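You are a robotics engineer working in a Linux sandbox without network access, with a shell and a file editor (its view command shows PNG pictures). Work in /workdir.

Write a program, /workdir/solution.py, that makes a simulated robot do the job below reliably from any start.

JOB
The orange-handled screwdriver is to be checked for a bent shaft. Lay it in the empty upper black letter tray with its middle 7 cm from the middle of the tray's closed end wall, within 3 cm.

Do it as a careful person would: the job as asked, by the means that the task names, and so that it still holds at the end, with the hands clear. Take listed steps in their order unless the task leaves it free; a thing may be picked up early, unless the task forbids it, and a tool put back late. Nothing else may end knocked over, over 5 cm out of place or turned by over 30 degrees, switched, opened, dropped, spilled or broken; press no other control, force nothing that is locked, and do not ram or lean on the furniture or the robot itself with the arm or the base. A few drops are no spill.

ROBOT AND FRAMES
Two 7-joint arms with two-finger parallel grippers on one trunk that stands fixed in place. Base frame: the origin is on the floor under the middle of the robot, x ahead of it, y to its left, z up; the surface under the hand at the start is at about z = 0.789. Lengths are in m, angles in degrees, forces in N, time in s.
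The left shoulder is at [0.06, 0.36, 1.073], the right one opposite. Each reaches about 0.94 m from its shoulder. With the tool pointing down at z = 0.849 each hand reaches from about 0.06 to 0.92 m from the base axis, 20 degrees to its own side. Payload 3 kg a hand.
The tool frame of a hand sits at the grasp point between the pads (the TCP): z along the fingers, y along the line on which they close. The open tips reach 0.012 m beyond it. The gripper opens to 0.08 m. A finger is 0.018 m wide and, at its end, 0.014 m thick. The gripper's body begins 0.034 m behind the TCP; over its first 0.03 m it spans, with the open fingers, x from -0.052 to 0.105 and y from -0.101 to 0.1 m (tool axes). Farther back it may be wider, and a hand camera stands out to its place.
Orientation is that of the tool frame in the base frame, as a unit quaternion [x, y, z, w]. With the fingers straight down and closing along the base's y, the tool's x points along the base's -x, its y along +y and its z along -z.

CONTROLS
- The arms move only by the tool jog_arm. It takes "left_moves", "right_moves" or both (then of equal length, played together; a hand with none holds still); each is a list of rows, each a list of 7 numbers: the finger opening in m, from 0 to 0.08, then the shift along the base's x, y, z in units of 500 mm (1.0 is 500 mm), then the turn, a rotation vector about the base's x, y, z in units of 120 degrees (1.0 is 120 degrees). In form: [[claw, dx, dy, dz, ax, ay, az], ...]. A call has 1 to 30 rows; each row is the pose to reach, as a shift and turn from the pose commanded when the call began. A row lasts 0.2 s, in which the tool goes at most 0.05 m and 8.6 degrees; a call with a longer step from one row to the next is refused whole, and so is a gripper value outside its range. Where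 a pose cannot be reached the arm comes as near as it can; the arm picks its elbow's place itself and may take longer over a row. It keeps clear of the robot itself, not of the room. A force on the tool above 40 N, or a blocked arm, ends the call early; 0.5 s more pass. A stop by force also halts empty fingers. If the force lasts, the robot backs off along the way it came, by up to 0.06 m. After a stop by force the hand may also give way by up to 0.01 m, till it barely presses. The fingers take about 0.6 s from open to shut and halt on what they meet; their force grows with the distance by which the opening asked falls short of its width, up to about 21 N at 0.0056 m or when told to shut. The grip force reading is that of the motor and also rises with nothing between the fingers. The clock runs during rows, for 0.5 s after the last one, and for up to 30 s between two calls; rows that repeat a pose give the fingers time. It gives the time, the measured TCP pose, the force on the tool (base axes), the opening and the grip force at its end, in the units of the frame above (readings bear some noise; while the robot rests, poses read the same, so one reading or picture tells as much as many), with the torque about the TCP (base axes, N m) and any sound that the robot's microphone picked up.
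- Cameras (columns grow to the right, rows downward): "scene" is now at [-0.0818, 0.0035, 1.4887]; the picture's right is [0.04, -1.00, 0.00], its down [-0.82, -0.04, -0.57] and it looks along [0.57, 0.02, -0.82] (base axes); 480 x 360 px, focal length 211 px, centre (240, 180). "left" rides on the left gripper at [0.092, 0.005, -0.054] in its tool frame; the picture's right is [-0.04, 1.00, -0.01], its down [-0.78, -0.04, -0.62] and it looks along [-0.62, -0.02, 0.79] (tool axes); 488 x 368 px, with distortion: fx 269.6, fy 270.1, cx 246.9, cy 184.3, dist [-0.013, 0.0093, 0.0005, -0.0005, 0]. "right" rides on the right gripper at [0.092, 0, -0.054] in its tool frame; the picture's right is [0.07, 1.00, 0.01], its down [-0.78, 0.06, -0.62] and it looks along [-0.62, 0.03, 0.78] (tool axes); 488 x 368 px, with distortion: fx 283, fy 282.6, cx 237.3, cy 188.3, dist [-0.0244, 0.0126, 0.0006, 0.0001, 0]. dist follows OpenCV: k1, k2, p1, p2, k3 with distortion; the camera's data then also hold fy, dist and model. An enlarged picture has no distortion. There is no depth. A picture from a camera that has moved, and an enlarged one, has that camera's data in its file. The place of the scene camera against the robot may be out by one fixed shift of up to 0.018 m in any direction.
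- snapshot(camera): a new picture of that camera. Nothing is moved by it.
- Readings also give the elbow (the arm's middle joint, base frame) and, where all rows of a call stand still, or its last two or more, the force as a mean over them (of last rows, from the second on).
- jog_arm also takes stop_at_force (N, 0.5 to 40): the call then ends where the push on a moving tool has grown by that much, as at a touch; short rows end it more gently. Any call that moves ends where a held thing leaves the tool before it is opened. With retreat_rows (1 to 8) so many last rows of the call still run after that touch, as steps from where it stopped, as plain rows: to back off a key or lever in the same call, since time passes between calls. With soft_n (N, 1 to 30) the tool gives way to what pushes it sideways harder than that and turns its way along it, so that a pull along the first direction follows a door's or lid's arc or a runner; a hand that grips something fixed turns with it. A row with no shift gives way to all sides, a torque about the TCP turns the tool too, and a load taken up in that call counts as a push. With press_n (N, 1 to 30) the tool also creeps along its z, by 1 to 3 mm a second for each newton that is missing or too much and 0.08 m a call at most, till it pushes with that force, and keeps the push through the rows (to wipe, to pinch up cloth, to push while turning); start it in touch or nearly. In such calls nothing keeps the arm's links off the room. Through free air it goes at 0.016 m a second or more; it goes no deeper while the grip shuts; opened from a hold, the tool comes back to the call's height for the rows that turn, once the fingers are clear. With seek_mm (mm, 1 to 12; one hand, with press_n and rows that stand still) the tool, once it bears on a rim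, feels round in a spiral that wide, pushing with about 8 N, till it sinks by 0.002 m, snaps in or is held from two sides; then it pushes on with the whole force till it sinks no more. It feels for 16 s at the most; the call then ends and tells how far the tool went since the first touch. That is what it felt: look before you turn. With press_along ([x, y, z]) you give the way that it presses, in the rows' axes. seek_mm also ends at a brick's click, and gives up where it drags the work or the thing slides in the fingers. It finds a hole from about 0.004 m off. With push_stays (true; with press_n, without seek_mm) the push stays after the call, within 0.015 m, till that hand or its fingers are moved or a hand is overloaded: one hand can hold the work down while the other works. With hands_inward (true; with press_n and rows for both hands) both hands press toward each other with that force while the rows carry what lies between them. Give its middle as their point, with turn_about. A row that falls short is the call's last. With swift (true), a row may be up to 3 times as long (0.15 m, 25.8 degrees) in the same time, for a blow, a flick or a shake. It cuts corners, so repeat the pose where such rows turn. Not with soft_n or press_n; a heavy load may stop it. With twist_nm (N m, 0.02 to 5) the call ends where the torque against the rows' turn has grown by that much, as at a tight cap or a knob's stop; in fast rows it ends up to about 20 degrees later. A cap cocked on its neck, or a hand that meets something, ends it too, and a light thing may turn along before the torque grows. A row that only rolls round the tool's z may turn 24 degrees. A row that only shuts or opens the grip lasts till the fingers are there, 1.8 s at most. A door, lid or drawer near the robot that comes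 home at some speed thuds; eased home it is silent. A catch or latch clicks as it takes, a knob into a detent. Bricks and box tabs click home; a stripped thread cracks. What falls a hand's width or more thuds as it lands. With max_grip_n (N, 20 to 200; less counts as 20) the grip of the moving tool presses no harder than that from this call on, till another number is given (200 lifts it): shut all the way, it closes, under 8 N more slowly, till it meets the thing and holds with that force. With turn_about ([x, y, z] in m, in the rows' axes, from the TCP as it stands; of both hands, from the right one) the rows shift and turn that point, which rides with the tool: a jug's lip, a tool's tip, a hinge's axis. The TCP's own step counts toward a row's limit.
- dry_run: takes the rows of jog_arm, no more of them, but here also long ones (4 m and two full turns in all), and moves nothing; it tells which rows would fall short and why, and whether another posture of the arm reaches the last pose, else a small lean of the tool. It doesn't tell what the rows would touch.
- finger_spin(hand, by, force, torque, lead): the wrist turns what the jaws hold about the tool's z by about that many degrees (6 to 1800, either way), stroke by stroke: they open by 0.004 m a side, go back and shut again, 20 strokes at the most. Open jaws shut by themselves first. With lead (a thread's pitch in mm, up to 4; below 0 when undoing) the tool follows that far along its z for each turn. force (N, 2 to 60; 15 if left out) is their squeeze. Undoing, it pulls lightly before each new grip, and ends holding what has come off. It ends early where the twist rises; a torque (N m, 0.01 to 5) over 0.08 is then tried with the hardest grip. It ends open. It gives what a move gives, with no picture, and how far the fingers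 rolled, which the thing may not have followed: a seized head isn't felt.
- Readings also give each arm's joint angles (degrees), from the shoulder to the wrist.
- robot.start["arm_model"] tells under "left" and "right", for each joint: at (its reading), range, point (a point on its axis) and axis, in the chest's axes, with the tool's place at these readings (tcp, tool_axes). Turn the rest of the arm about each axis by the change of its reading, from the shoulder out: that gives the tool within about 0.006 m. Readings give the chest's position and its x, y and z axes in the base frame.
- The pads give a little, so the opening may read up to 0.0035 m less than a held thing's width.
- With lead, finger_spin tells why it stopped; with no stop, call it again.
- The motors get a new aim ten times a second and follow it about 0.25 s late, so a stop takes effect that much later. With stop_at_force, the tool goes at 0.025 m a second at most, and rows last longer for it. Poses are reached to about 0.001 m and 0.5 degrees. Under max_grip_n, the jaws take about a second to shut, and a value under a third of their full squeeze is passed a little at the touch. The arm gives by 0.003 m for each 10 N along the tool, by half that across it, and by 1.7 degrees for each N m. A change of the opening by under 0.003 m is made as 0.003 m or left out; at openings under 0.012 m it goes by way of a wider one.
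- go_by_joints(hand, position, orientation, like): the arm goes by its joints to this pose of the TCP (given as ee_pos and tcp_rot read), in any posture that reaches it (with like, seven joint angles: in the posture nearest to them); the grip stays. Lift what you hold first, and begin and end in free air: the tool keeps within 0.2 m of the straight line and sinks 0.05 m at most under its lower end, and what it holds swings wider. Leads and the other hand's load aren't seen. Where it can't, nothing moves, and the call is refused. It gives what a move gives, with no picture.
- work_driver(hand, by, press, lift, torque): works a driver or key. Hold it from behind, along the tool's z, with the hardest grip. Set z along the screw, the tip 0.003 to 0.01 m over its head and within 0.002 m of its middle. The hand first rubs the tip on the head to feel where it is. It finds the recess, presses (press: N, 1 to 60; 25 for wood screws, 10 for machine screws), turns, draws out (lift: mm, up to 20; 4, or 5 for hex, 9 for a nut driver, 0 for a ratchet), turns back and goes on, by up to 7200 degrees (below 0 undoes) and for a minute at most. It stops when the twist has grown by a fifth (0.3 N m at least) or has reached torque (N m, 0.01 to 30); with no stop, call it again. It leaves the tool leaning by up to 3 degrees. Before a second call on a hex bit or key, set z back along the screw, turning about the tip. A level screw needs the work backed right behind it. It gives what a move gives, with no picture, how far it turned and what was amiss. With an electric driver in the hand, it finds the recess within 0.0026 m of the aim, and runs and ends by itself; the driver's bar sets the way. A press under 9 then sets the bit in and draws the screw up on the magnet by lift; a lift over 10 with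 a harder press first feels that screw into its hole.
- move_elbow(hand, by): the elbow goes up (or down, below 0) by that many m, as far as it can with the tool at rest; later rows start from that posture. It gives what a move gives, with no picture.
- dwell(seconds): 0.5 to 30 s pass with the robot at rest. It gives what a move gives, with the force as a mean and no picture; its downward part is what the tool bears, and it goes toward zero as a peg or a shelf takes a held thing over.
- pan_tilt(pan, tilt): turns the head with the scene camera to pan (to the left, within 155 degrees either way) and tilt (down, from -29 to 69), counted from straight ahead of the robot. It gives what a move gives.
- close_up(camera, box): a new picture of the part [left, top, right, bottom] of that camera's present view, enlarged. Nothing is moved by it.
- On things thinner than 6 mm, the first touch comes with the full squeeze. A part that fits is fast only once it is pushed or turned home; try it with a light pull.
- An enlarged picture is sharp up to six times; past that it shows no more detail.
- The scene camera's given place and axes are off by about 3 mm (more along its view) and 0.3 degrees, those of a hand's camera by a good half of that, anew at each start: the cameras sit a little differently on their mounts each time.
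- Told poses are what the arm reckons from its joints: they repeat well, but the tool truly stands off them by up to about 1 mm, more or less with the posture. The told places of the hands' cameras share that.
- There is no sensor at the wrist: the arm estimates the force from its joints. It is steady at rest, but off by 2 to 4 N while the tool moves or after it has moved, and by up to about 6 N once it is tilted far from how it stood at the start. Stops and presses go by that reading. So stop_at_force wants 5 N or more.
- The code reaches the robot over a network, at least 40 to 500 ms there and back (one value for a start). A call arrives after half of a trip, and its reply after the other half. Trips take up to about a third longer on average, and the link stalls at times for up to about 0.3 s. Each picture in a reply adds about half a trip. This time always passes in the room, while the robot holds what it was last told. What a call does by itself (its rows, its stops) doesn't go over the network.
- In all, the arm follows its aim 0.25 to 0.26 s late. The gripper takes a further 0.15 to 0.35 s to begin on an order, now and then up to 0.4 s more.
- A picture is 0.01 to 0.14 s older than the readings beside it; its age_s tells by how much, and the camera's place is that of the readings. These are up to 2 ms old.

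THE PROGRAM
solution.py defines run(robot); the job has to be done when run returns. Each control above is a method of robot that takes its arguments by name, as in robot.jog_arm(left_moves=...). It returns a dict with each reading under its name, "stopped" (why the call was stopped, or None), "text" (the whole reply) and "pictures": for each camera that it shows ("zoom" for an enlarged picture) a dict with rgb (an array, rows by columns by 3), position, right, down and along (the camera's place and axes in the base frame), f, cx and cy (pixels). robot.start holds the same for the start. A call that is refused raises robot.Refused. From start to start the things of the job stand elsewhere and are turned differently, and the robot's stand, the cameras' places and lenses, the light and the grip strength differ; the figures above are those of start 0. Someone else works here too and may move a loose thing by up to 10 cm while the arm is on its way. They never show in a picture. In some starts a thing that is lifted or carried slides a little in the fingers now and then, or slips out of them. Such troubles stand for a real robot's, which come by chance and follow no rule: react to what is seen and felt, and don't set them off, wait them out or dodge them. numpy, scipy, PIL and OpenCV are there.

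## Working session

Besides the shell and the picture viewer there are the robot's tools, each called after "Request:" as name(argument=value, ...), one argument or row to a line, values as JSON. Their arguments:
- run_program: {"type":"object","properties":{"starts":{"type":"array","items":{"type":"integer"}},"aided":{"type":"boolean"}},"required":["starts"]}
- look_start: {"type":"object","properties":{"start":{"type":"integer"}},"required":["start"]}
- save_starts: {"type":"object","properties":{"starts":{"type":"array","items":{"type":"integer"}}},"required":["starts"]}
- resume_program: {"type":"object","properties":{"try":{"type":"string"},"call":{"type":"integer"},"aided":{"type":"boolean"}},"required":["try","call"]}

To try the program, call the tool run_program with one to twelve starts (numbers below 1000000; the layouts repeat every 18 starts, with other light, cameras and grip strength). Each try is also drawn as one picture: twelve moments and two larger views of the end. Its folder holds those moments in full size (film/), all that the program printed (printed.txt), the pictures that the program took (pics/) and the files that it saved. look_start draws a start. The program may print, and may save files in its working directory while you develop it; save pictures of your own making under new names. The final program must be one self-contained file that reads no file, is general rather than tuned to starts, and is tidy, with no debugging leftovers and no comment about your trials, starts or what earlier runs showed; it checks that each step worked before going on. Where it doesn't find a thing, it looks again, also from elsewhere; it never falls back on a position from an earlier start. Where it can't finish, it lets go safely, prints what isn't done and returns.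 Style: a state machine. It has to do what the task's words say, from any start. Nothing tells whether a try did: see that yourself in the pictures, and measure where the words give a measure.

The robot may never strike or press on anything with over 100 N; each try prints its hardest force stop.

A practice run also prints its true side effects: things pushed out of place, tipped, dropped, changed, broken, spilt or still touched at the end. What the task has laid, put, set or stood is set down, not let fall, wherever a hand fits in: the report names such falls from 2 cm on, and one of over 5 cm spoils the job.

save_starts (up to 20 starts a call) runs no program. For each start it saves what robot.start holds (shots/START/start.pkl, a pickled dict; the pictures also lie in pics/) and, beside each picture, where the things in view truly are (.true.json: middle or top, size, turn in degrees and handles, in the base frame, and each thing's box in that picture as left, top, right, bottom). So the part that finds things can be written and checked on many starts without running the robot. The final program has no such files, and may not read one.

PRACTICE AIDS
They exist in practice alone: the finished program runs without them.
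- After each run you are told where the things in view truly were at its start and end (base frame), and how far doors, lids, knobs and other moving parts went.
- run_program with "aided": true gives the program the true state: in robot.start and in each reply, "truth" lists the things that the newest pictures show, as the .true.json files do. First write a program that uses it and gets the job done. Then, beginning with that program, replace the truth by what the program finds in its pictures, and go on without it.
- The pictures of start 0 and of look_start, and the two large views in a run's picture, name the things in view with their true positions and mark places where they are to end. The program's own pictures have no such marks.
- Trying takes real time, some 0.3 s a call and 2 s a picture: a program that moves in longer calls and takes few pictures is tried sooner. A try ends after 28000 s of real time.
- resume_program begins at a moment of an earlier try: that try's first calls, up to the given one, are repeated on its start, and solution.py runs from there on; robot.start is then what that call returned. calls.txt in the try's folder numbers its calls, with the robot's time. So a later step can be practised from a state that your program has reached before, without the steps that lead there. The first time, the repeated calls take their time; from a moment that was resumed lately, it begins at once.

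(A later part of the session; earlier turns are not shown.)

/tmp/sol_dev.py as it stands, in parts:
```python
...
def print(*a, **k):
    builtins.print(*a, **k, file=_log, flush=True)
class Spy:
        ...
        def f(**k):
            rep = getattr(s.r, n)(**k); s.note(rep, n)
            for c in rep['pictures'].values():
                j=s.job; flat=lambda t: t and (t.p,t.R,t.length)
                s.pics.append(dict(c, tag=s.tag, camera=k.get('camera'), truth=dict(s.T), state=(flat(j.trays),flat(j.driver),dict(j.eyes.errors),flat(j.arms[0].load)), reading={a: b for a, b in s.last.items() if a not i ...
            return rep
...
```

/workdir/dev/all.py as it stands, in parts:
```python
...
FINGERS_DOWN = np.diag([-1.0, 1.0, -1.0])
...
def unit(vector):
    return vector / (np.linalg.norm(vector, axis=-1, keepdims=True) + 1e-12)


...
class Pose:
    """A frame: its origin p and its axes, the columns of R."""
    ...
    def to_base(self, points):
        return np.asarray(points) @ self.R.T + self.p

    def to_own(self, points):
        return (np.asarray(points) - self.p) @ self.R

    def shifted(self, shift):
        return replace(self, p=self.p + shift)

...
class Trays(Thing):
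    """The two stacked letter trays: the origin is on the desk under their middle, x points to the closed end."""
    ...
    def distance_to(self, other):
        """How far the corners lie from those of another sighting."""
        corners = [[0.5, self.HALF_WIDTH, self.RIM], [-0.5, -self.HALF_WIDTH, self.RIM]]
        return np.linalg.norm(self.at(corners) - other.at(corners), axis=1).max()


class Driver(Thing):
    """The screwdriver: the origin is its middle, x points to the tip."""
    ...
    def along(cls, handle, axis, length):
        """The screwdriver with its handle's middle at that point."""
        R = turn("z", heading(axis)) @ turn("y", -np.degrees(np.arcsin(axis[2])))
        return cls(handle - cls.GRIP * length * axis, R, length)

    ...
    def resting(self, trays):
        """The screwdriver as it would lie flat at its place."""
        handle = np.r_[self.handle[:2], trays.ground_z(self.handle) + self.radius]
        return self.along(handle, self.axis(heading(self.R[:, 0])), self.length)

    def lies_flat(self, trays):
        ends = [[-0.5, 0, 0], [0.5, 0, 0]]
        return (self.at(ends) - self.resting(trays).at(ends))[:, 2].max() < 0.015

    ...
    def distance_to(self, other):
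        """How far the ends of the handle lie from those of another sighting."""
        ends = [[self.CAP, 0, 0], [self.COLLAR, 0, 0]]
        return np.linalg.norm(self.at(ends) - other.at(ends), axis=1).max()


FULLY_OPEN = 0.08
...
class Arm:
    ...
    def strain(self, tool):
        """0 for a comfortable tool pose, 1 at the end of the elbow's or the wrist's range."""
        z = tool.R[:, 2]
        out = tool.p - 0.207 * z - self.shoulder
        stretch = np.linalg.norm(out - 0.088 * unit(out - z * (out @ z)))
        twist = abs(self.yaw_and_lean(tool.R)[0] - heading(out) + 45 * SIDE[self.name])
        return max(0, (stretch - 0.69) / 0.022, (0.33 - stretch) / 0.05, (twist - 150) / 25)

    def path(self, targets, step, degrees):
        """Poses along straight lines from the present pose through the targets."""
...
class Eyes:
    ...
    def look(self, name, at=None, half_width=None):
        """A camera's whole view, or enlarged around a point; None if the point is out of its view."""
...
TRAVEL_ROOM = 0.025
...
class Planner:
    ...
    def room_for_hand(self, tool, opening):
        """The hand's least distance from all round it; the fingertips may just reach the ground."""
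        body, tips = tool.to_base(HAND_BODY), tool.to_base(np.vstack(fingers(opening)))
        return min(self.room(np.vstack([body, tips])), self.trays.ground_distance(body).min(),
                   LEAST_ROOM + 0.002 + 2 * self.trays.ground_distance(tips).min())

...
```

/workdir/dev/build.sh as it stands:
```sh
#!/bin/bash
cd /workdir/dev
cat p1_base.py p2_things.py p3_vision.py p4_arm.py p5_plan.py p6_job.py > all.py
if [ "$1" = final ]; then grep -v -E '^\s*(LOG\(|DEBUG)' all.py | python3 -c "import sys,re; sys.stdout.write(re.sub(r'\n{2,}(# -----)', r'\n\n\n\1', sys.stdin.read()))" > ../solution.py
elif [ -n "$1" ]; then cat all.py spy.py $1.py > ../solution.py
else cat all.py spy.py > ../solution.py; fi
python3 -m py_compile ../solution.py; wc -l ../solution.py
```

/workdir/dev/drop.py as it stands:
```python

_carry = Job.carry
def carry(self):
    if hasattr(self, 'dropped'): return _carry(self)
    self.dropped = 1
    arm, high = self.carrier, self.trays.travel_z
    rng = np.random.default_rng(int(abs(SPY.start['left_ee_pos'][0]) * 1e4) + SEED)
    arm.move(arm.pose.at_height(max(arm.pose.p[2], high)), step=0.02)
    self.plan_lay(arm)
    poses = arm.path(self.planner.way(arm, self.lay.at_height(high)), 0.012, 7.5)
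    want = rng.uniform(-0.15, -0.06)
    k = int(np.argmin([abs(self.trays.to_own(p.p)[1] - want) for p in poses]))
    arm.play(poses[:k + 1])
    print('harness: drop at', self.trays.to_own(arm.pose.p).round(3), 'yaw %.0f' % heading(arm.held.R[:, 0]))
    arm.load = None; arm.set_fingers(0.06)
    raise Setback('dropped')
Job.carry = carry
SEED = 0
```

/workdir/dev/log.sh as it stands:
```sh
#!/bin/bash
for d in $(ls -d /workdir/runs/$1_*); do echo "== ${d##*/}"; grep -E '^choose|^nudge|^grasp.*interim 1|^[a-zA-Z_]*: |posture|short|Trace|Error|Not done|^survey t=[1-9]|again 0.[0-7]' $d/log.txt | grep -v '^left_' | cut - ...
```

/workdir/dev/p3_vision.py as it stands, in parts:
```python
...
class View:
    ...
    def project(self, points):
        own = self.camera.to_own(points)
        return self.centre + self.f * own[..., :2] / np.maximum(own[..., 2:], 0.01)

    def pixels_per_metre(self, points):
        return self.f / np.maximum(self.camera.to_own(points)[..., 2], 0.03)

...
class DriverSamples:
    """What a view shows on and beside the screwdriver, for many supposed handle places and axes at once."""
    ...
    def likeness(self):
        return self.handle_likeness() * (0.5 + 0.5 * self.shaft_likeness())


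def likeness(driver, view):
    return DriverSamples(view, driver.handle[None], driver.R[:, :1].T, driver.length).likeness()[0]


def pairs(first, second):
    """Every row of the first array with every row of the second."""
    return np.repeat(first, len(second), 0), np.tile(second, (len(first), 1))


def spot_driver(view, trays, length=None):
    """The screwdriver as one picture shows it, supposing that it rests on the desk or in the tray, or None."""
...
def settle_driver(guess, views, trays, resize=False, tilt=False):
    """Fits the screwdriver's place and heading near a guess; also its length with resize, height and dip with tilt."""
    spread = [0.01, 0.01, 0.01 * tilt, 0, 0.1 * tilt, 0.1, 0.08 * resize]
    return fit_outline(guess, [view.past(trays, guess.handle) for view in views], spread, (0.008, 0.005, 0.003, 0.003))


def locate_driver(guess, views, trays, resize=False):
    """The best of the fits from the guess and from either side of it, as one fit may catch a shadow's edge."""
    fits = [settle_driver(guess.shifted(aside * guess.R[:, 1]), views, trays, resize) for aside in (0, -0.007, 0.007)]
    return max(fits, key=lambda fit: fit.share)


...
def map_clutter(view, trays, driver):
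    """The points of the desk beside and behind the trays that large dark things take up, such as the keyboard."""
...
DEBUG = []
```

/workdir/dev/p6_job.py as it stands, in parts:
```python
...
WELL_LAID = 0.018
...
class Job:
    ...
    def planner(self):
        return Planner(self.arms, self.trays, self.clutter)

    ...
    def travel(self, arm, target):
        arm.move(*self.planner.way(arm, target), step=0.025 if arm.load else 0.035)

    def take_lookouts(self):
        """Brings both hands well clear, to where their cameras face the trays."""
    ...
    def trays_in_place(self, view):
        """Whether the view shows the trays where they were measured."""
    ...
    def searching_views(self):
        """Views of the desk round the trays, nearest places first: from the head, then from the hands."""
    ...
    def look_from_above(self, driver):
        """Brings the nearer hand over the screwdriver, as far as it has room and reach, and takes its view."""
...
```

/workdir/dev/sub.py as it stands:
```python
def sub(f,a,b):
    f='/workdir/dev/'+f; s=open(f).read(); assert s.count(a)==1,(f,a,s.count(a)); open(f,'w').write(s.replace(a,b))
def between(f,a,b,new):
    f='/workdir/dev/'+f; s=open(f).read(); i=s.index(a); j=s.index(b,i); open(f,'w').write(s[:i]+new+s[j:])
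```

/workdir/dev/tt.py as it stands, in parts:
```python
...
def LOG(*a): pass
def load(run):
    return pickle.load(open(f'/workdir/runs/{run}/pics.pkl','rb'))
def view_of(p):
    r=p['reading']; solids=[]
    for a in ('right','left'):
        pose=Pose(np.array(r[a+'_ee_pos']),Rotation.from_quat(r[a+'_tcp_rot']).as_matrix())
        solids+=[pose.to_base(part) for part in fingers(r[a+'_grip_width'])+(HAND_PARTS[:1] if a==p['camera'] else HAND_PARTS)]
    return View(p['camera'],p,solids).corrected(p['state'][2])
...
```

View /workdir/dev/b.png

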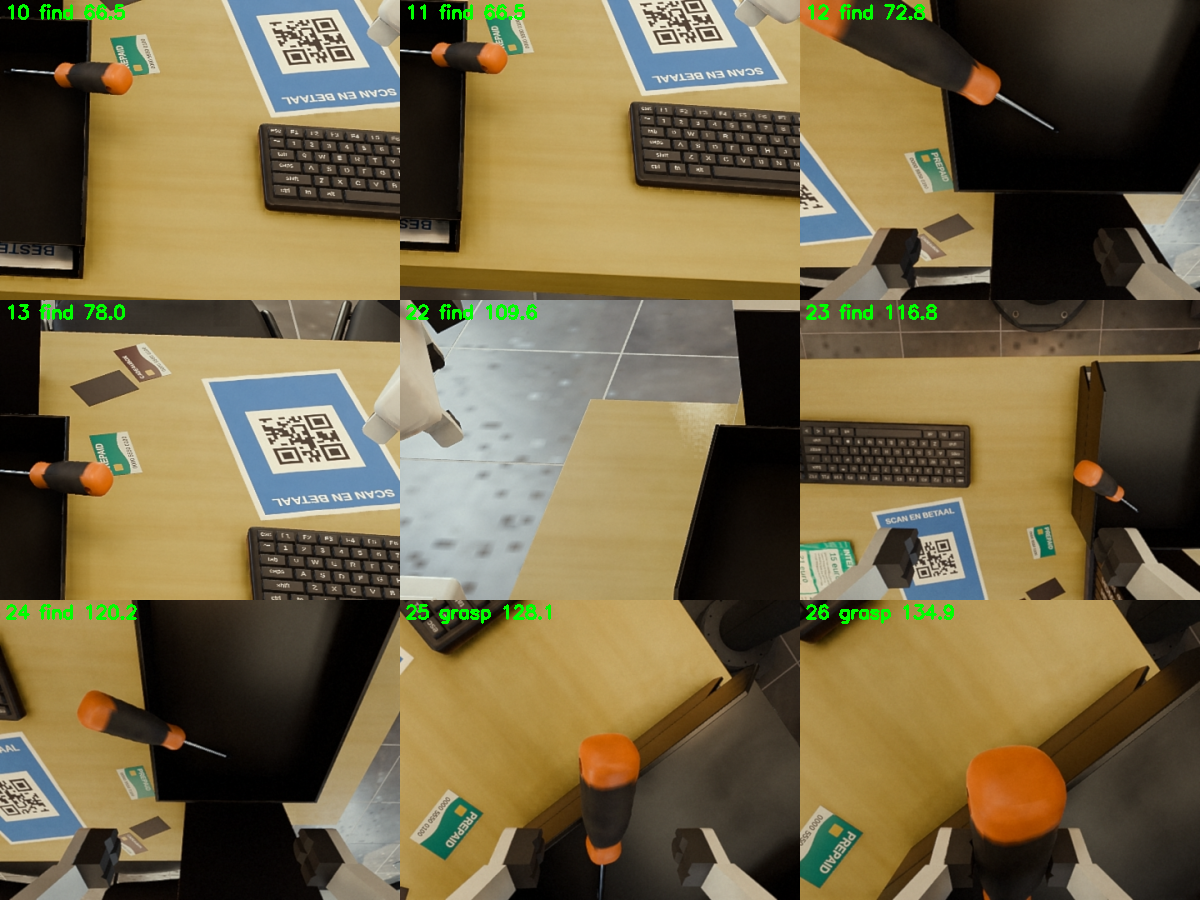

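View /workdir/dev/a.png

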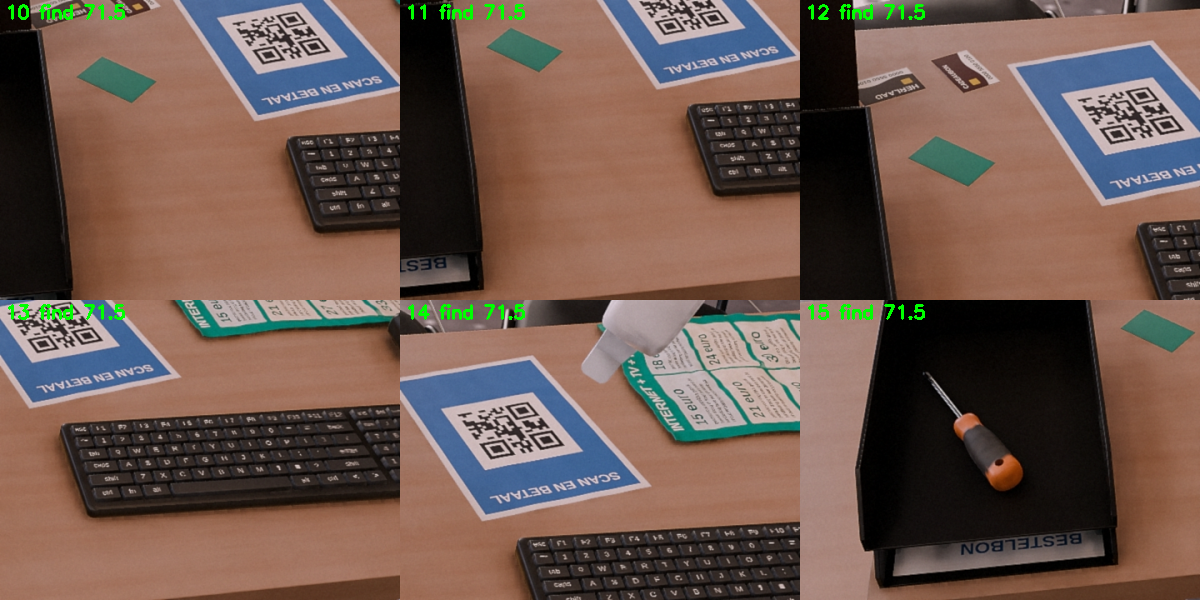

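```bash
cd /workdir/dev; cat > /tmp/e.py <<'EOF'
import sys; sys.path.insert(0,'/workdir/dev')
from sub import *
between('p3_vision.py','def measure_driver(spotted','def orange_parts','''def propped_guesses(spotted, first, second):
    """Raised and slanted poses that look like the spotted one in the first view and fit the second view best."""
    ray = unit(spotted.handle - first.camera.p)
    across = unit(spotted.R[:, 0] - ray * (ray @ spotted.R[:, 0]))
    handles, axes = pairs(spotted.handle - np.outer(np.arange(-0.01, 0.2, 0.004), ray),
                          unit(across + np.outer(np.tan(np.radians(np.arange(-64, 65, 4))), ray)))
    guesses = []
    for index in np.argsort(-DriverSamples(second, handles, axes, spotted.length).likeness())[:60]:
        guess = Driver.along(handles[index], axes[index], spotted.length)
        if all(guess.distance_to(other) > 0.008 for other in guesses):
            guesses.append(guess)
    return guesses[:6]


def measure_driver(spotted, views, trays, resize):
    """Tells by two views whether the screwdriver spotted in the first lies flat; if so the second places it."""
    flat = locate_driver(spotted, views, trays)
    if flat.share < 0.85:
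        fits = [locate_driver(guess, views, trays, tilt=True) for guess in propped_guesses(spotted, *views)]
        propped = max(fits, key=lambda fit: fit.share)
        if propped.share > flat.share + 0.1:
            if not propped.thing.lies_flat(trays):
                return propped
            flat = propped
    return locate_driver(flat.thing.resting(trays), views[1:], trays, resize)


''')
between('p3_vision.py','def locate_driver','    return max(fits','''def locate_driver(guess, *views_and_trays, **freedom):
    """The best of the fits from the guess and from either side of it, as one fit may catch a shadow's edge."""
    fits = [settle_driver(guess.shifted(aside * guess.R[:, 1]), *views_and_trays, **freedom) for aside in (0, -0.007, 0.007)]
''')
between('p3_vision.py','def locate_driver','def propped_guesses','''def locate_driver(guess, views, trays, resize=False, tilt=False):
    """The best of the fits from the guess and from either side of it, as one fit may catch a shadow's edge."""
    guesses = [guess.shifted(aside * guess.R[:, 1]) for aside in (0, -0.007, 0.007)]
    return max((settle_driver(guess, views, trays, resize, tilt) for guess in guesses), key=lambda fit: fit.share)


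''')
between('p6_job.py','    def look_from_above','    def choose','''    def look_from_above(self, place):
        """Brings the nearer hand over a place, as far as it has room and reach, and takes its view."""
        arm = self.arms[int(self.trays.to_own(place)[1] > self.trays.length / 2)]
        for back in np.arange(0.06, 0.3, 0.02):
            tool = Pose(place + self.trays.R @ [-back, 0, 0.2], self.trays.R @ FINGERS_DOWN)
            if arm.strain(tool) < 0.5 and self.planner.room_for_hand(tool, FULLY_OPEN) > TRAVEL_ROOM:
                break
        self.travel(arm, tool)
        return self.eyes.look(arm.name)

    def inspect(self, view):
        """The screwdriver, if the view shows it and a second look bears that out; else None."""
        length = self.driver and self.driver.length
        spotted = spot_driver(view, self.trays, length)
        if not spotted:
            return None
        for nearer in (0, 0.12):
            above = self.look_from_above(spotted.p + nearer * unit(view.camera.p - spotted.p))
            fit = measure_driver(spotted, [view, above], self.trays, resize=not length)
            LOG('  driver share %.2f L %.3f -> %.3f' % (fit.share, spotted.length, fit.thing.length))
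            if fit.share > 0.65:
                return fit.thing
        self.take_lookouts()
        return None

    def find(self):
        """Finds and measures the screwdriver, and tells whether the job is done."""
        self.take_lookouts()
        overview = self.eyes.look("scene", self.trays.to_base([0.03, -0.12, 0]), 0.5)
        if not self.trays_in_place(overview):
            return self.survey
        for view in filter(None, self.searching_views()):
            driver = self.inspect(view)
            if driver:
                self.driver, self.clutter = driver, map_clutter(overview, self.trays, driver)
                laid = self.set_down_by_hand and driver.lies_flat(self.trays) and self.miss < WELL_LAID
                return self.finish if laid else self.choose
        self.trouble = "the screwdriver was not found"
        return self.give_up

''')
EOF
python3 /tmp/e.py; cat > /tmp/v.py <<'EOF'
exec(open('/workdir/dev/tt.py').read().split("if __name__")[0])
import time
P=load('015_start25'); tr=Trays(*P[24]['state'][0]); L=P[24]['state'][1][2]; T=P[24]['truth']['cross screwdriver']
print([(i,p['camera']) for i,p in enumerate(P)][10:25])
for i in (10,11,13,15,16,17,23):
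    v=view_of(P[i]); s=spot_driver(v,tr,L)
    if not s: print(i,None,[d[:2] for d in DEBUG]); continue
    for j in (12,24):
        t0=time.time(); f=measure_driver(s,[v,view_of(P[j])],tr,False); print(i,j,tr.to_own(s.handle).round(3),'%.2f'%f.share,((f.thing.p-T['centre'])*1000).round(1),'dip %.0f'%f.thing.dip,'%.1fs'%(time.time()-t0))
EOF
python3 /tmp/v.py
```

```text
[(10, 'scene'), (11, 'scene'), (12, 'right'), (13, 'scene'), (14, 'right'), (15, 'scene'), (16, 'right'), (17, 'scene'), (18, 'right'), (19, 'scene'), (20, 'scene'), (21, 'scene'), (22, 'scene'), (23, 'right'), (24, 'right')]
10 None [(np.float64(0.46), np.float64(0.65)), (np.float64(0.44), np.float64(0.62)), (np.float64(0.52), np.float64(0.64)), (np.float64(0.6), np.float64(0.64)), (np.float64(0.37), np.float64(0.53))]
11 12 [ 0.16  -0.117  0.015] 0.98 [ 2.7 -3.1  1. ] dip 27 1.2s
11 24 [ 0.16  -0.117  0.015] 0.97 [ 1.6 -2.8  2.6] dip 27 1.1s
13 12 [ 0.16  -0.117  0.015] 0.97 [ 2.9 -3.   0.5] dip 27 1.2s
13 24 [ 0.16  -0.117  0.015] 0.96 [ 1.7 -3.   2.3] dip 27 1.2s
15 12 [ 0.156 -0.116  0.015] 0.97 [ 2.7 -3.   1. ] dip 27 1.3s
15 24 [ 0.156 -0.116  0.015] 0.97 [ 1.5 -2.8  2.6] dip 27 1.3s
16 None [(np.float64(0.22), np.float64(0.12)), (np.float64(0.21), np.float64(0.19)), (np.float64(0.26), np.float64(0.3)), (np.float64(0.26), np.float64(0.11)), (np.float64(0.0), np.float64(0.31))]
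17 12 [ 0.159 -0.117  0.015] 0.97 [ 2.9 -2.9  0.5] dip 27 1.2s
17 24 [ 0.159 -0.117  0.015] 0.95 [ 1.5 -2.6  2.7] dip 27 1.1s
23 12 [ 0.039 -0.09   0.074] 0.57 [-50.6 -53.3  95.8] dip -85 1.1s
23 24 [ 0.039 -0.09   0.074] 0.93 [ 1.8 -3.5  2.4] dip 28 1.1s
```

```bash
cd /workdir/dev; cat > tf.py <<'EOF'
exec(open('/workdir/dev/tt.py').read().split("if __name__")[0])
import glob,multiprocessing as mp
def one(run):
    out=[]
    for i,p in enumerate(load(run)):
        if p['tag']=='find' and p['camera']=='scene' and p['f']>650:
            v=view_of(p); tr=Trays(*p['state'][0]); L=p['state'][1] and p['state'][1][2]; T=p['truth']['cross screwdriver']
            DEBUG.clear(); spot_driver(v,tr,L)
            h=v.project(np.array(T['handles'][0]))
            good=[(float(l),float(s)) for l,s,t in DEBUG if np.linalg.norm(v.project(t.handle)-h)<.05*v.pixels_per_metre(t.handle)]
            bad=[(float(l),float(s)) for l,s,t in DEBUG if np.linalg.norm(v.project(t.handle)-h)>.07*v.pixels_per_metre(t.handle)]
            out.append((run,i,max(good,key=lambda g:g[1]+.2*g[0],default=None),max(bad,key=sum,default=None)))
    return out
runs=[r.split('/')[-2] for r in sorted(glob.glob('/workdir/runs/%s*/pics.pkl'%sys.argv[1]))]
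R=sum(mp.Pool(2).map(one,runs),[])
print(len(R)); print('weakest true',sorted([(r[2][1],r[2][0],r[0],r[1]) for r in R if r[2]])[:12]); print('lowest likeness',sorted([(r[2],r[0],r[1]) for r in R if r[2]])[:6])
print('false',sorted([(r[3],r[0],r[1]) for r in R if r[3]])[::-1][:12])
EOF
time python3 tf.py '01[1345]'
```

```text
90
weakest true [(0.64, 0.6, '015_start25', 10), (0.66, 0.49, '015_start25', 11), (0.67, 0.49, '015_start25', 13), (0.67, 0.49, '015_start25', 15), (0.68, 0.78, '013_start3', 20), (0.72, 0.45, '015_start25', 17), (0.74, 0.72, '014_start3', 33), (0.75, 0.73, '015_start40', 26), (0.8, 0.34, '015_start32', 5), (0.81, 0.44, '013_start14', 5), (0.82, 0.4, '011_start16', 10), (0.82, 0.95, '015_start41', 17)]
lowest likeness [((0.31, 0.87), '015_start41', 10), ((0.31, 0.93), '014_start3', 14), ((0.34, 0.8), '015_start32', 5), ((0.35, 0.96), '014_start33', 9), ((0.4, 0.82), '011_start16', 10), ((0.41, 0.86), '011_start16', 5)]
false [((0.53, 0.0), '014_start8', 12), ((0.44, 0.2), '014_start3', 33), ((0.41, 0.12), '013_start7', 12), ((0.39, 0.41), '013_start12', 13), ((0.39, 0.25), '013_start52', 12), ((0.37, 0.51), '013_start12', 16), ((0.36, 0.45), '015_start32', 13), ((0.34, 0.51), '014_start12', 9), ((0.34, 0.45), '013_start12', 8), ((0.31, 0.39), '015_start32', 12), ((0.31, 0.35), '011_start16', 17), ((0.31, 0.33), '013_start12', 23)]
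real	0m46.841s
user	1m21.971s
sys	0m0.569s
```

```bash
cd /workdir/dev; cat > /tmp/e.py <<'EOF'
import sys; sys.path.insert(0,'/workdir/dev')
from sub import *
between('p3_vision.py','    fits = [fit for fit in fits if fit.share > 0.65 and likeness','def sharpen_guess','''    scores = [fit.share + 0.5 * likeness(fit.thing, view) if likeness(fit.thing, view) > 0.12 else 0 for fit in fits]
    return fits[np.argmax(scores)].thing if max(scores, default=0) > 0.78 else None


''')
EOF
python3 /tmp/e.py; sed -i 's/rng.uniform(-0.15, -0.06)/rng.uniform(-0.16, -0.07)/' drop.py; ./build.sh drop
```

```text
1411 ../solution.py
```

Request:
run_program(
  starts=[36,38,42,45,46,47,50,53,70],
  aided=true,
)

```text
start 36: the program ran to its end; ended at 114 s after 61 calls; force stops 0; side effects: none; picture: runs/016_start36/film.png
truly, at the start (base frame, m): cross screwdriver middle [0.549, -0.144, 0.805], turned -9.0 degrees; upper letter tray inside top [0.626, 0.104, 0.854], turned 4.0 degrees; upper letter tray middle [0.626, 0.104, 0.882], turned 4.0 degrees; lower letter tray middle [0.626, 0.104, 0.82], turned 4.0 degrees; order form middle [0.626, 0.104, 0.792], its own corners [[0.787, 0.005, 0.792], [0.773, 0.222, 0.793], [0.466, 0.203, 0.793], [0.479, -0.014, 0.792]], 100% lying open; HDMI cable box middle [0.917, 0.15, 0.924], turned 64.0 degrees
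truly, at the end (base frame, m): cross screwdriver middle [0.705, 0.103, 0.867], turned -60.0 degrees; upper letter tray inside top [0.627, 0.105, 0.854], turned 3.0 degrees; upper letter tray middle [0.627, 0.105, 0.882], turned 3.0 degrees

start 38: the program ran to its end; ended at 124 s after 66 calls; force stops 0; side effects: none; picture: runs/016_start38/film.png
truly, at the start (base frame, m): cross screwdriver middle [0.593, -0.177, 0.812], turned -5.0 degrees; upper letter tray inside top [0.629, 0.159, 0.861], turned 0.0 degrees; upper letter tray middle [0.629, 0.159, 0.89], turned 0.0 degrees; keyboard middle [0.621, -0.472, 0.809], turned -92.0 degrees; lower letter tray middle [0.629, 0.159, 0.827], turned 0.0 degrees; order form middle [0.629, 0.159, 0.799], its own corners [[0.786, 0.049, 0.798], [0.785, 0.27, 0.799], [0.473, 0.269, 0.799], [0.473, 0.048, 0.798]], 100% lying open; HDMI cable box middle [0.88, 0.176, 0.932], turned 90.0 degrees; payment leaflet middle [0.926, -0.303, 0.796], its own corners [[1.099, -0.384, 0.795], [1.06, -0.166, 0.795], [0.752, -0.222, 0.796], [0.791, -0.439, 0.796]], 100% lying open; HDMI cable box middle [0.91, 0.176, 0.932], turned 90.0 degrees
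truly, at the end (base frame, m): cross screwdriver middle [0.719, 0.157, 0.87], turned 62.0 degrees; upper letter tray inside top [0.631, 0.159, 0.861], turned 0.0 degrees; upper letter tray middle [0.631, 0.159, 0.89], turned 0.0 degrees

start 42: the program ran to its end; ended at 165 s after 108 calls; force stops 0; side effects: none; picture: runs/016_start42/film.png
truly, at the start (base frame, m): cross screwdriver middle [0.779, -0.095, 0.809], turned -12.0 degrees; upper letter tray inside top [0.678, 0.139, 0.86], turned -1.0 degrees; upper letter tray middle [0.678, 0.139, 0.888], turned -1.0 degrees; lower letter tray middle [0.678, 0.139, 0.826], turned -1.0 degrees; order form middle [0.678, 0.139, 0.798], its own corners [[0.831, 0.028, 0.798], [0.833, 0.245, 0.798], [0.526, 0.249, 0.798], [0.523, 0.032, 0.798]], 100% lying open; keyboard middle [0.66, -0.482, 0.808], turned -93.0 degrees; HDMI cable box middle [0.952, 0.137, 0.929], turned 78.0 degrees
truly, at the end (base frame, m): cross screwdriver middle [0.763, 0.144, 0.867], turned 63.0 degrees; upper letter tray inside top [0.679, 0.14, 0.86], turned -1.0 degrees; upper letter tray middle [0.679, 0.14, 0.888], turned -1.0 degrees

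start 45: the program ran to its end; ended at 171 s after 90 calls; force stops 0; side effects: none; picture: runs/016_start45/film.png
truly, at the start (base frame, m): cross screwdriver middle [0.557, -0.153, 0.719], turned 18.0 degrees; upper letter tray inside top [0.619, 0.122, 0.762], turned 1.0 degrees; upper letter tray middle [0.619, 0.122, 0.787], turned 1.0 degrees; lower letter tray middle [0.619, 0.122, 0.732], turned 1.0 degrees; order form middle [0.619, 0.122, 0.707], its own corners [[0.758, 0.029, 0.707], [0.753, 0.222, 0.708], [0.48, 0.216, 0.708], [0.484, 0.022, 0.707]], 100% lying open; keyboard middle [0.614, -0.459, 0.716], turned -75.0 degrees; HDMI cable box middle [0.855, 0.129, 0.824], turned 77.0 degrees; HDMI cable box middle [0.881, 0.122, 0.824], turned 77.0 degrees; HDMI cable box middle [0.907, 0.116, 0.824], turned 77.0 degrees; cable display middle [0.915, 0.112, 0.842], turned 77.0 degrees; prepaid card middle [0.795, -0.036, 0.705], turned 40.0 degrees; HDMI cable box middle [0.933, 0.11, 0.824], turned 77.0 degrees; payment leaflet middle [0.886, -0.277, 0.705], its own corners [[1.039, -0.345, 0.705], [1.001, -0.155, 0.705], [0.733, -0.209, 0.705], [0.771, -0.398, 0.705]], 100% lying open
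truly, at the end (base frame, m): cross screwdriver middle [0.695, 0.124, 0.777], turned 54.0 degrees; upper letter tray inside top [0.619, 0.123, 0.762], turned 1.0 degrees; upper letter tray middle [0.619, 0.123, 0.787], turned 1.0 degrees

start 46: the program ran to its end; ended at 117 s after 62 calls; force stops 0; side effects: none; picture: runs/016_start46/film.png
truly, at the start (base frame, m): cross screwdriver middle [0.623, -0.201, 0.73], turned 0.0 degrees; upper letter tray inside top [0.637, 0.048, 0.773], turned -3.0 degrees; upper letter tray middle [0.637, 0.048, 0.798], turned -3.0 degrees; order form middle [0.637, 0.048, 0.717], its own corners [[0.771, -0.056, 0.717], [0.78, 0.14, 0.718], [0.503, 0.152, 0.718], [0.494, -0.044, 0.717]], 100% lying open; lower letter tray middle [0.637, 0.048, 0.742], turned -3.0 degrees; keyboard middle [0.587, -0.518, 0.726], turned -82.0 degrees; HDMI cable box middle [0.859, 0.035, 0.836], turned 87.0 degrees; HDMI cable box middle [0.886, 0.033, 0.836], turned 87.0 degrees; cable display middle [0.922, 0.029, 0.855], turned 87.0 degrees; payment leaflet middle [0.88, -0.375, 0.715], its own corners [[1.031, -0.455, 0.715], [1.005, -0.26, 0.715], [0.73, -0.296, 0.715], [0.755, -0.49, 0.715]], 100% lying open; prepaid card middle [0.834, -0.145, 0.715], turned 61.0 degrees
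truly, at the end (base frame, m): cross screwdriver middle [0.718, 0.044, 0.785], turned 54.0 degrees; upper letter tray inside top [0.637, 0.048, 0.773], turned -2.0 degrees; upper letter tray middle [0.637, 0.048, 0.798], turned -2.0 degrees

start 47: the program ran to its end; ended at 135 s after 74 calls; force stops 0; side effects: none; picture: runs/016_start47/film.png
truly, at the start (base frame, m): cross screwdriver middle [0.652, -0.175, 0.724], turned 17.0 degrees; upper letter tray inside top [0.677, 0.073, 0.767], turned -2.0 degrees; upper letter tray middle [0.677, 0.073, 0.792], turned -2.0 degrees; order form middle [0.677, 0.073, 0.712], its own corners [[0.811, -0.03, 0.712], [0.818, 0.165, 0.712], [0.542, 0.176, 0.712], [0.535, -0.019, 0.711]], 100% lying open; lower letter tray middle [0.677, 0.073, 0.736], turned -2.0 degrees; keyboard middle [0.629, -0.462, 0.721], turned -96.0 degrees; payment leaflet middle [0.921, -0.346, 0.709], its own corners [[1.071, -0.424, 0.709], [1.045, -0.23, 0.709], [0.771, -0.268, 0.709], [0.798, -0.461, 0.709]], 100% lying open; prepaid card middle [0.897, -0.097, 0.709], turned -175.0 degrees
truly, at the end (base frame, m): cross screwdriver middle [0.752, 0.075, 0.775], turned 63.0 degrees; upper letter tray inside top [0.682, 0.077, 0.767], turned -1.0 degrees; upper letter tray middle [0.682, 0.077, 0.792], turned -1.0 degrees

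start 50: the program ran to its end; ended at 116 s after 66 calls; force stops 0; side effects: none; picture: runs/016_start50/film.png
truly, at the start (base frame, m): 
truly, at the end (base frame, m): cross screwdriver middle [0.698, 0.06, 0.865], turned 54.0 degrees; upper letter tray inside top [0.617, 0.064, 0.848], turned -5.0 degrees; upper letter tray middle [0.617, 0.064, 0.876], turned -5.0 degrees

start 53: the program ran to its end; ended at 211 s after 102 calls; force stops 0; side effects: none; picture: runs/016_start53/film.png
truly, at the start (base frame, m): cross screwdriver middle [0.846, -0.071, 0.764], turned -6.0 degrees; upper letter tray inside top [0.629, 0.146, 0.811], turned 7.0 degrees; upper letter tray middle [0.629, 0.146, 0.837], turned 7.0 degrees; lower letter tray middle [0.629, 0.146, 0.778], turned 7.0 degrees; order form middle [0.629, 0.146, 0.753], its own corners [[0.785, 0.061, 0.752], [0.761, 0.264, 0.753], [0.474, 0.232, 0.753], [0.497, 0.028, 0.752]], 100% lying open; keyboard middle [0.669, -0.409, 0.762], turned -96.0 degrees; HDMI cable box middle [0.878, 0.181, 0.876], turned 82.0 degrees; HDMI cable box middle [0.906, 0.176, 0.876], turned 82.0 degrees; HDMI cable box middle [0.934, 0.172, 0.876], turned 82.0 degrees; cable display middle [0.942, 0.169, 0.896], turned 82.0 degrees; HDMI cable box middle [0.962, 0.168, 0.876], turned 82.0 degrees
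truly, at the end (base frame, m): cross screwdriver middle [0.711, 0.158, 0.818], turned 71.0 degrees; upper letter tray inside top [0.629, 0.147, 0.811], turned 7.0 degrees; upper letter tray middle [0.629, 0.147, 0.837], turned 7.0 degrees

start 70: the program ran to its end; ended at 120 s after 67 calls; force stops 0; side effects: none; picture: runs/016_start70/film.png
truly, at the start (base frame, m): cross screwdriver middle [0.869, -0.104, 0.815], turned 6.0 degrees; upper letter tray inside top [0.65, 0.179, 0.865], turned 6.0 degrees; upper letter tray middle [0.65, 0.179, 0.893], turned 6.0 degrees; lower letter tray middle [0.65, 0.179, 0.83], turned 6.0 degrees; order form middle [0.65, 0.179, 0.803], its own corners [[0.815, 0.086, 0.802], [0.792, 0.304, 0.803], [0.485, 0.272, 0.803], [0.507, 0.055, 0.802]], 100% lying open; HDMI cable box middle [0.937, 0.225, 0.934], turned 94.0 degrees; keyboard middle [0.703, -0.443, 0.813], turned -86.0 degrees; cable display middle [0.977, 0.226, 0.955], turned 94.0 degrees; HDMI cable box middle [0.967, 0.228, 0.934], turned 94.0 degrees; HDMI cable box middle [0.997, 0.23, 0.934], turned 94.0 degrees; prepaid card middle [0.878, 0.007, 0.8], turned 16.0 degrees; HDMI cable box middle [1.027, 0.232, 0.934], turned 94.0 degrees
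truly, at the end (base frame, m): cross screwdriver middle [0.735, 0.192, 0.873], turned 73.0 degrees; upper letter tray inside top [0.65, 0.18, 0.865], turned 6.0 degrees; upper letter tray middle [0.65, 0.18, 0.893], turned 6.0 degrees
```

```bash
cd /workdir; dev/log.sh 016
```

```text
== 016_start36
choose t=35 p=7 drverr [-1.3 -0.7 -2.8] -0.3 L1 dip 3 at [-0.147 -0.232  0.016] yaw -9
harness: drop at [-0.042 -0.091  0.179] yaw -31
carry: dropped
choose t=66 p=12 drverr [-0.3  3.1 -2.3] 3.8 L1 dip 3 at [ 0.006 -0.031  0.081] yaw -12
Done: the screwdriver lies in the upper tray, 1.0 cm from the place asked for.
== 016_start38
choose t=38 p=7 drverr [-1.9 -0.3 -3.6] -0.0 L0 dip 3 at [-0.097 -0.331  0.016] yaw -5
harness: drop at [ 0.021 -0.111  0.181] yaw 46
carry: dropped
choose t=78 p=16 drverr [-2.6 -0.2  5. ] 0.1 L0 dip 3 at [-0.043  0.011  0.083] yaw 12
Done: the screwdriver lies in the upper tray, 0.6 cm from the place asked for.
== 016_start42
choose t=36 p=7 drverr [-2.1  1.6 -2.9] -0.4 L1 dip 3 at [ 0.055 -0.222  0.015] yaw -12
nudge t=36 p=7 right press 0 op 0.059 lean 0 go [-0.008 -0.037 -0.   ]
choose t=64 p=11 drverr [-2.5  3.2 -3.1] 1.7 L1 dip 3 at [ 0.049 -0.25   0.015] yaw -11
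harness: drop at [ 0.001 -0.141  0.18 ] yaw 31
carry: dropped
choose t=97 p=19 drverr [-2.8  1.6  4.1] 0.3 L1 dip 3 at [-0.042 -0.015  0.08 ] yaw 9
nudge t=97 p=19 right press 0 op 0.059 lean 0 go [-0.    -0.032  0.   ]
choose t=123 p=23 drverr [-3.2  1.1  4.1] -0.8 L1 dip 3 at [-0.041 -0.036  0.08 ] yaw 9
Done: the screwdriver lies in the upper tray, 0.6 cm from the place asked for.
== 016_start45
choose t=34 p=7 drverr [-3.5 -0.5 -3. ] -0.5 L-2 dip 3 at [-0.119 -0.289  0.015] yaw 18
harness: drop at [-0.034 -0.159  0.164] yaw 37
carry: dropped
choose t=62 p=12 drverr [-4.2  1.3 -3.1] 0.1 L-2 dip 3 at [ 0.043 -0.154  0.015] yaw 4
nudge t=62 p=12 right press 8 op 0.013 lean 30 go [ 0.002 -0.032  0.001]
choose t=93 p=16 drverr [-2.5  3.6 -3.1] 2.6 L-2 dip 3 at [ 0.044 -0.17   0.015] yaw 2
nudge t=93 p=16 right press 0 op 0.058 lean 30 go [ 0.002 -0.076 -0.003]
  posture [-106.9   45.9  129.1  143.8  -24.5   59.5  -21.5] -> [63.0, -38.8, -42.9, 144.5, -14.0, 56.4, -29.9
choose t=128 p=20 drverr [-3.8  4.8 -3.1] 3.9 L-2 dip 3 at [ 0.045 -0.238  0.015] yaw 3
Done: the screwdriver lies in the upper tray, 0.1 cm from the place asked for.
== 016_start46
choose t=36 p=7 drverr [-3.5  1.2 -2.7] 0.5 L-2 dip 3 at [-0.058 -0.251  0.015] yaw -1
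harness: drop at [-0.009 -0.158  0.167] yaw 25
carry: dropped
choose t=67 p=12 drverr [-5.2  1.5  0.2] 4.1 L-2 dip 3 at [ 0.15  -0.361  0.015] yaw 50
Done: the screwdriver lies in the upper tray, 0.2 cm from the place asked for.
== 016_start47
choose t=36 p=7 drverr [-2.9 -0.9 -3.3] -0.8 L-4 dip 3 at [-0.065 -0.266  0.015] yaw 17
harness: drop at [ 0.025 -0.097  0.166] yaw 52
carry: dropped
choose t=67 p=12 drverr [-2.8 -0.7  4. ] -1.5 L-4 dip 3 at [ 0.003 -0.068  0.073] yaw 38
nudge t=67 p=12 right press 8 op 0.013 lean 30 go [ 0.001  0.014 -0.001]
choose t=96 p=16 drverr [-4.7 -0.1  4. ] 0.5 L-4 dip 3 at [ 0.005 -0.059  0.073] yaw 39
Done: the screwdriver lies in the upper tray, 0.4 cm from the place asked for.
== 016_start50
choose t=36 p=7 drverr [ 0.2  3.  -2.8] 0.4 L-0 dip 3 at [ 0.151 -0.259  0.017] yaw -15
harness: drop at [-0.057 -0.133  0.179] yaw 27
carry: dropped
choose t=72 p=17 drverr [-1.8  2.6 -3.4] 0.1 L-0 dip 3 at [-0.093 -0.032  0.082] yaw 5
Done: the screwdriver lies in the upper tray, 0.7 cm from the place asked for.
== 016_start53
choose t=35 p=7 drverr [-3.4  0.7 -2.7] -0.1 L-0 dip 3 at [ 0.139 -0.23   0.015] yaw -6
harness: drop at [-0.002 -0.131  0.173] yaw 35
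carry: dropped
choose t=67 p=12 drverr [-3.4  3.6  2.3] 2.9 L-0 dip 3 at [ 0.102 -0.14   0.015] yaw 13
nudge t=67 p=12 right press 8 op 0.013 lean 40 go [ 0.004 -0.032  0.001]
choose t=100 p=16 drverr [-1.9 -0.1  4.3] -1.3 L-0 dip 3 at [ 0.103 -0.159  0.015] yaw 17
nudge t=100 p=16 right press 8 op 0.013 lean 30 go [ 0.01  -0.03   0.001]
choose t=132 p=20 drverr [-1.8  3.2  4.3] 0.5 L-0 dip 3 at [ 0.116 -0.192  0.015] yaw 46
nudge t=132 p=20 right press 0 op 0.080 lean 30 go [ 0.008 -0.07  -0.003]
choose t=162 p=24 drverr [-2.3  1.2  4.3] 0.4 L-0 dip 3 at [ 0.137 -0.213  0.015] yaw 84
Done: the screwdriver lies in the upper tray, 0.4 cm from the place asked for.
== 016_start70
choose t=38 p=7 drverr [-1.5  0.9 -2.9] -0.2 L-0 dip 3 at [ 0.135 -0.305  0.016] yaw 6
harness: drop at [-0.021 -0.154  0.18 ] yaw 46
carry: dropped
choose t=71 p=12 drverr [-0.5 -0.2  4.5] -0.6 L-0 dip 3 at [ 0.106 -0.241  0.015] yaw 2
Done: the screwdriver lies in the upper tray, 0.3 cm from the place asked for.
```

```bash
cd /workdir; for d in runs/016_*; do awk -v n=${d##*/} '/^[a-z_]+ t=/{s=$1} /STOP/{if(s!="survey"&&s!="set_down")print n,s,substr($0,1,90)} /upper lette/{if($2!="0.0")print n,s,$0} /slide/{if($2>5||$2<-5||$4<0.8)print n,$0} /^  dz/{if($2>0.003||$2<-0.003)print n,$0} /driver share 0.[0-7]/{print n,$0}' $d/log.txt; done; dev/build.sh
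```

```text
016_start45 nudge     STOP 78.4 stopped in row 13 (right hand): force [1.9, -0.2, 4.4] 0.0134
016_start47 nudge     STOP 79.6 stopped in row 12 (right hand): force [0.1, -1.3, 1.1] 0.0136
016_start47 nudge     T 81.6 jog_arm upper lette [0.682, 0.077, 0.792] -1.0 0
016_start50 survey     T 12.6 jog_arm upper lette [0.617, 0.062, 0.876] -5.0 0
016_start53 nudge     STOP 84.1 stopped in row 12 (right hand): force [0.4, -0.2, 3.2] 0.0135
1393 ../solution.py
```

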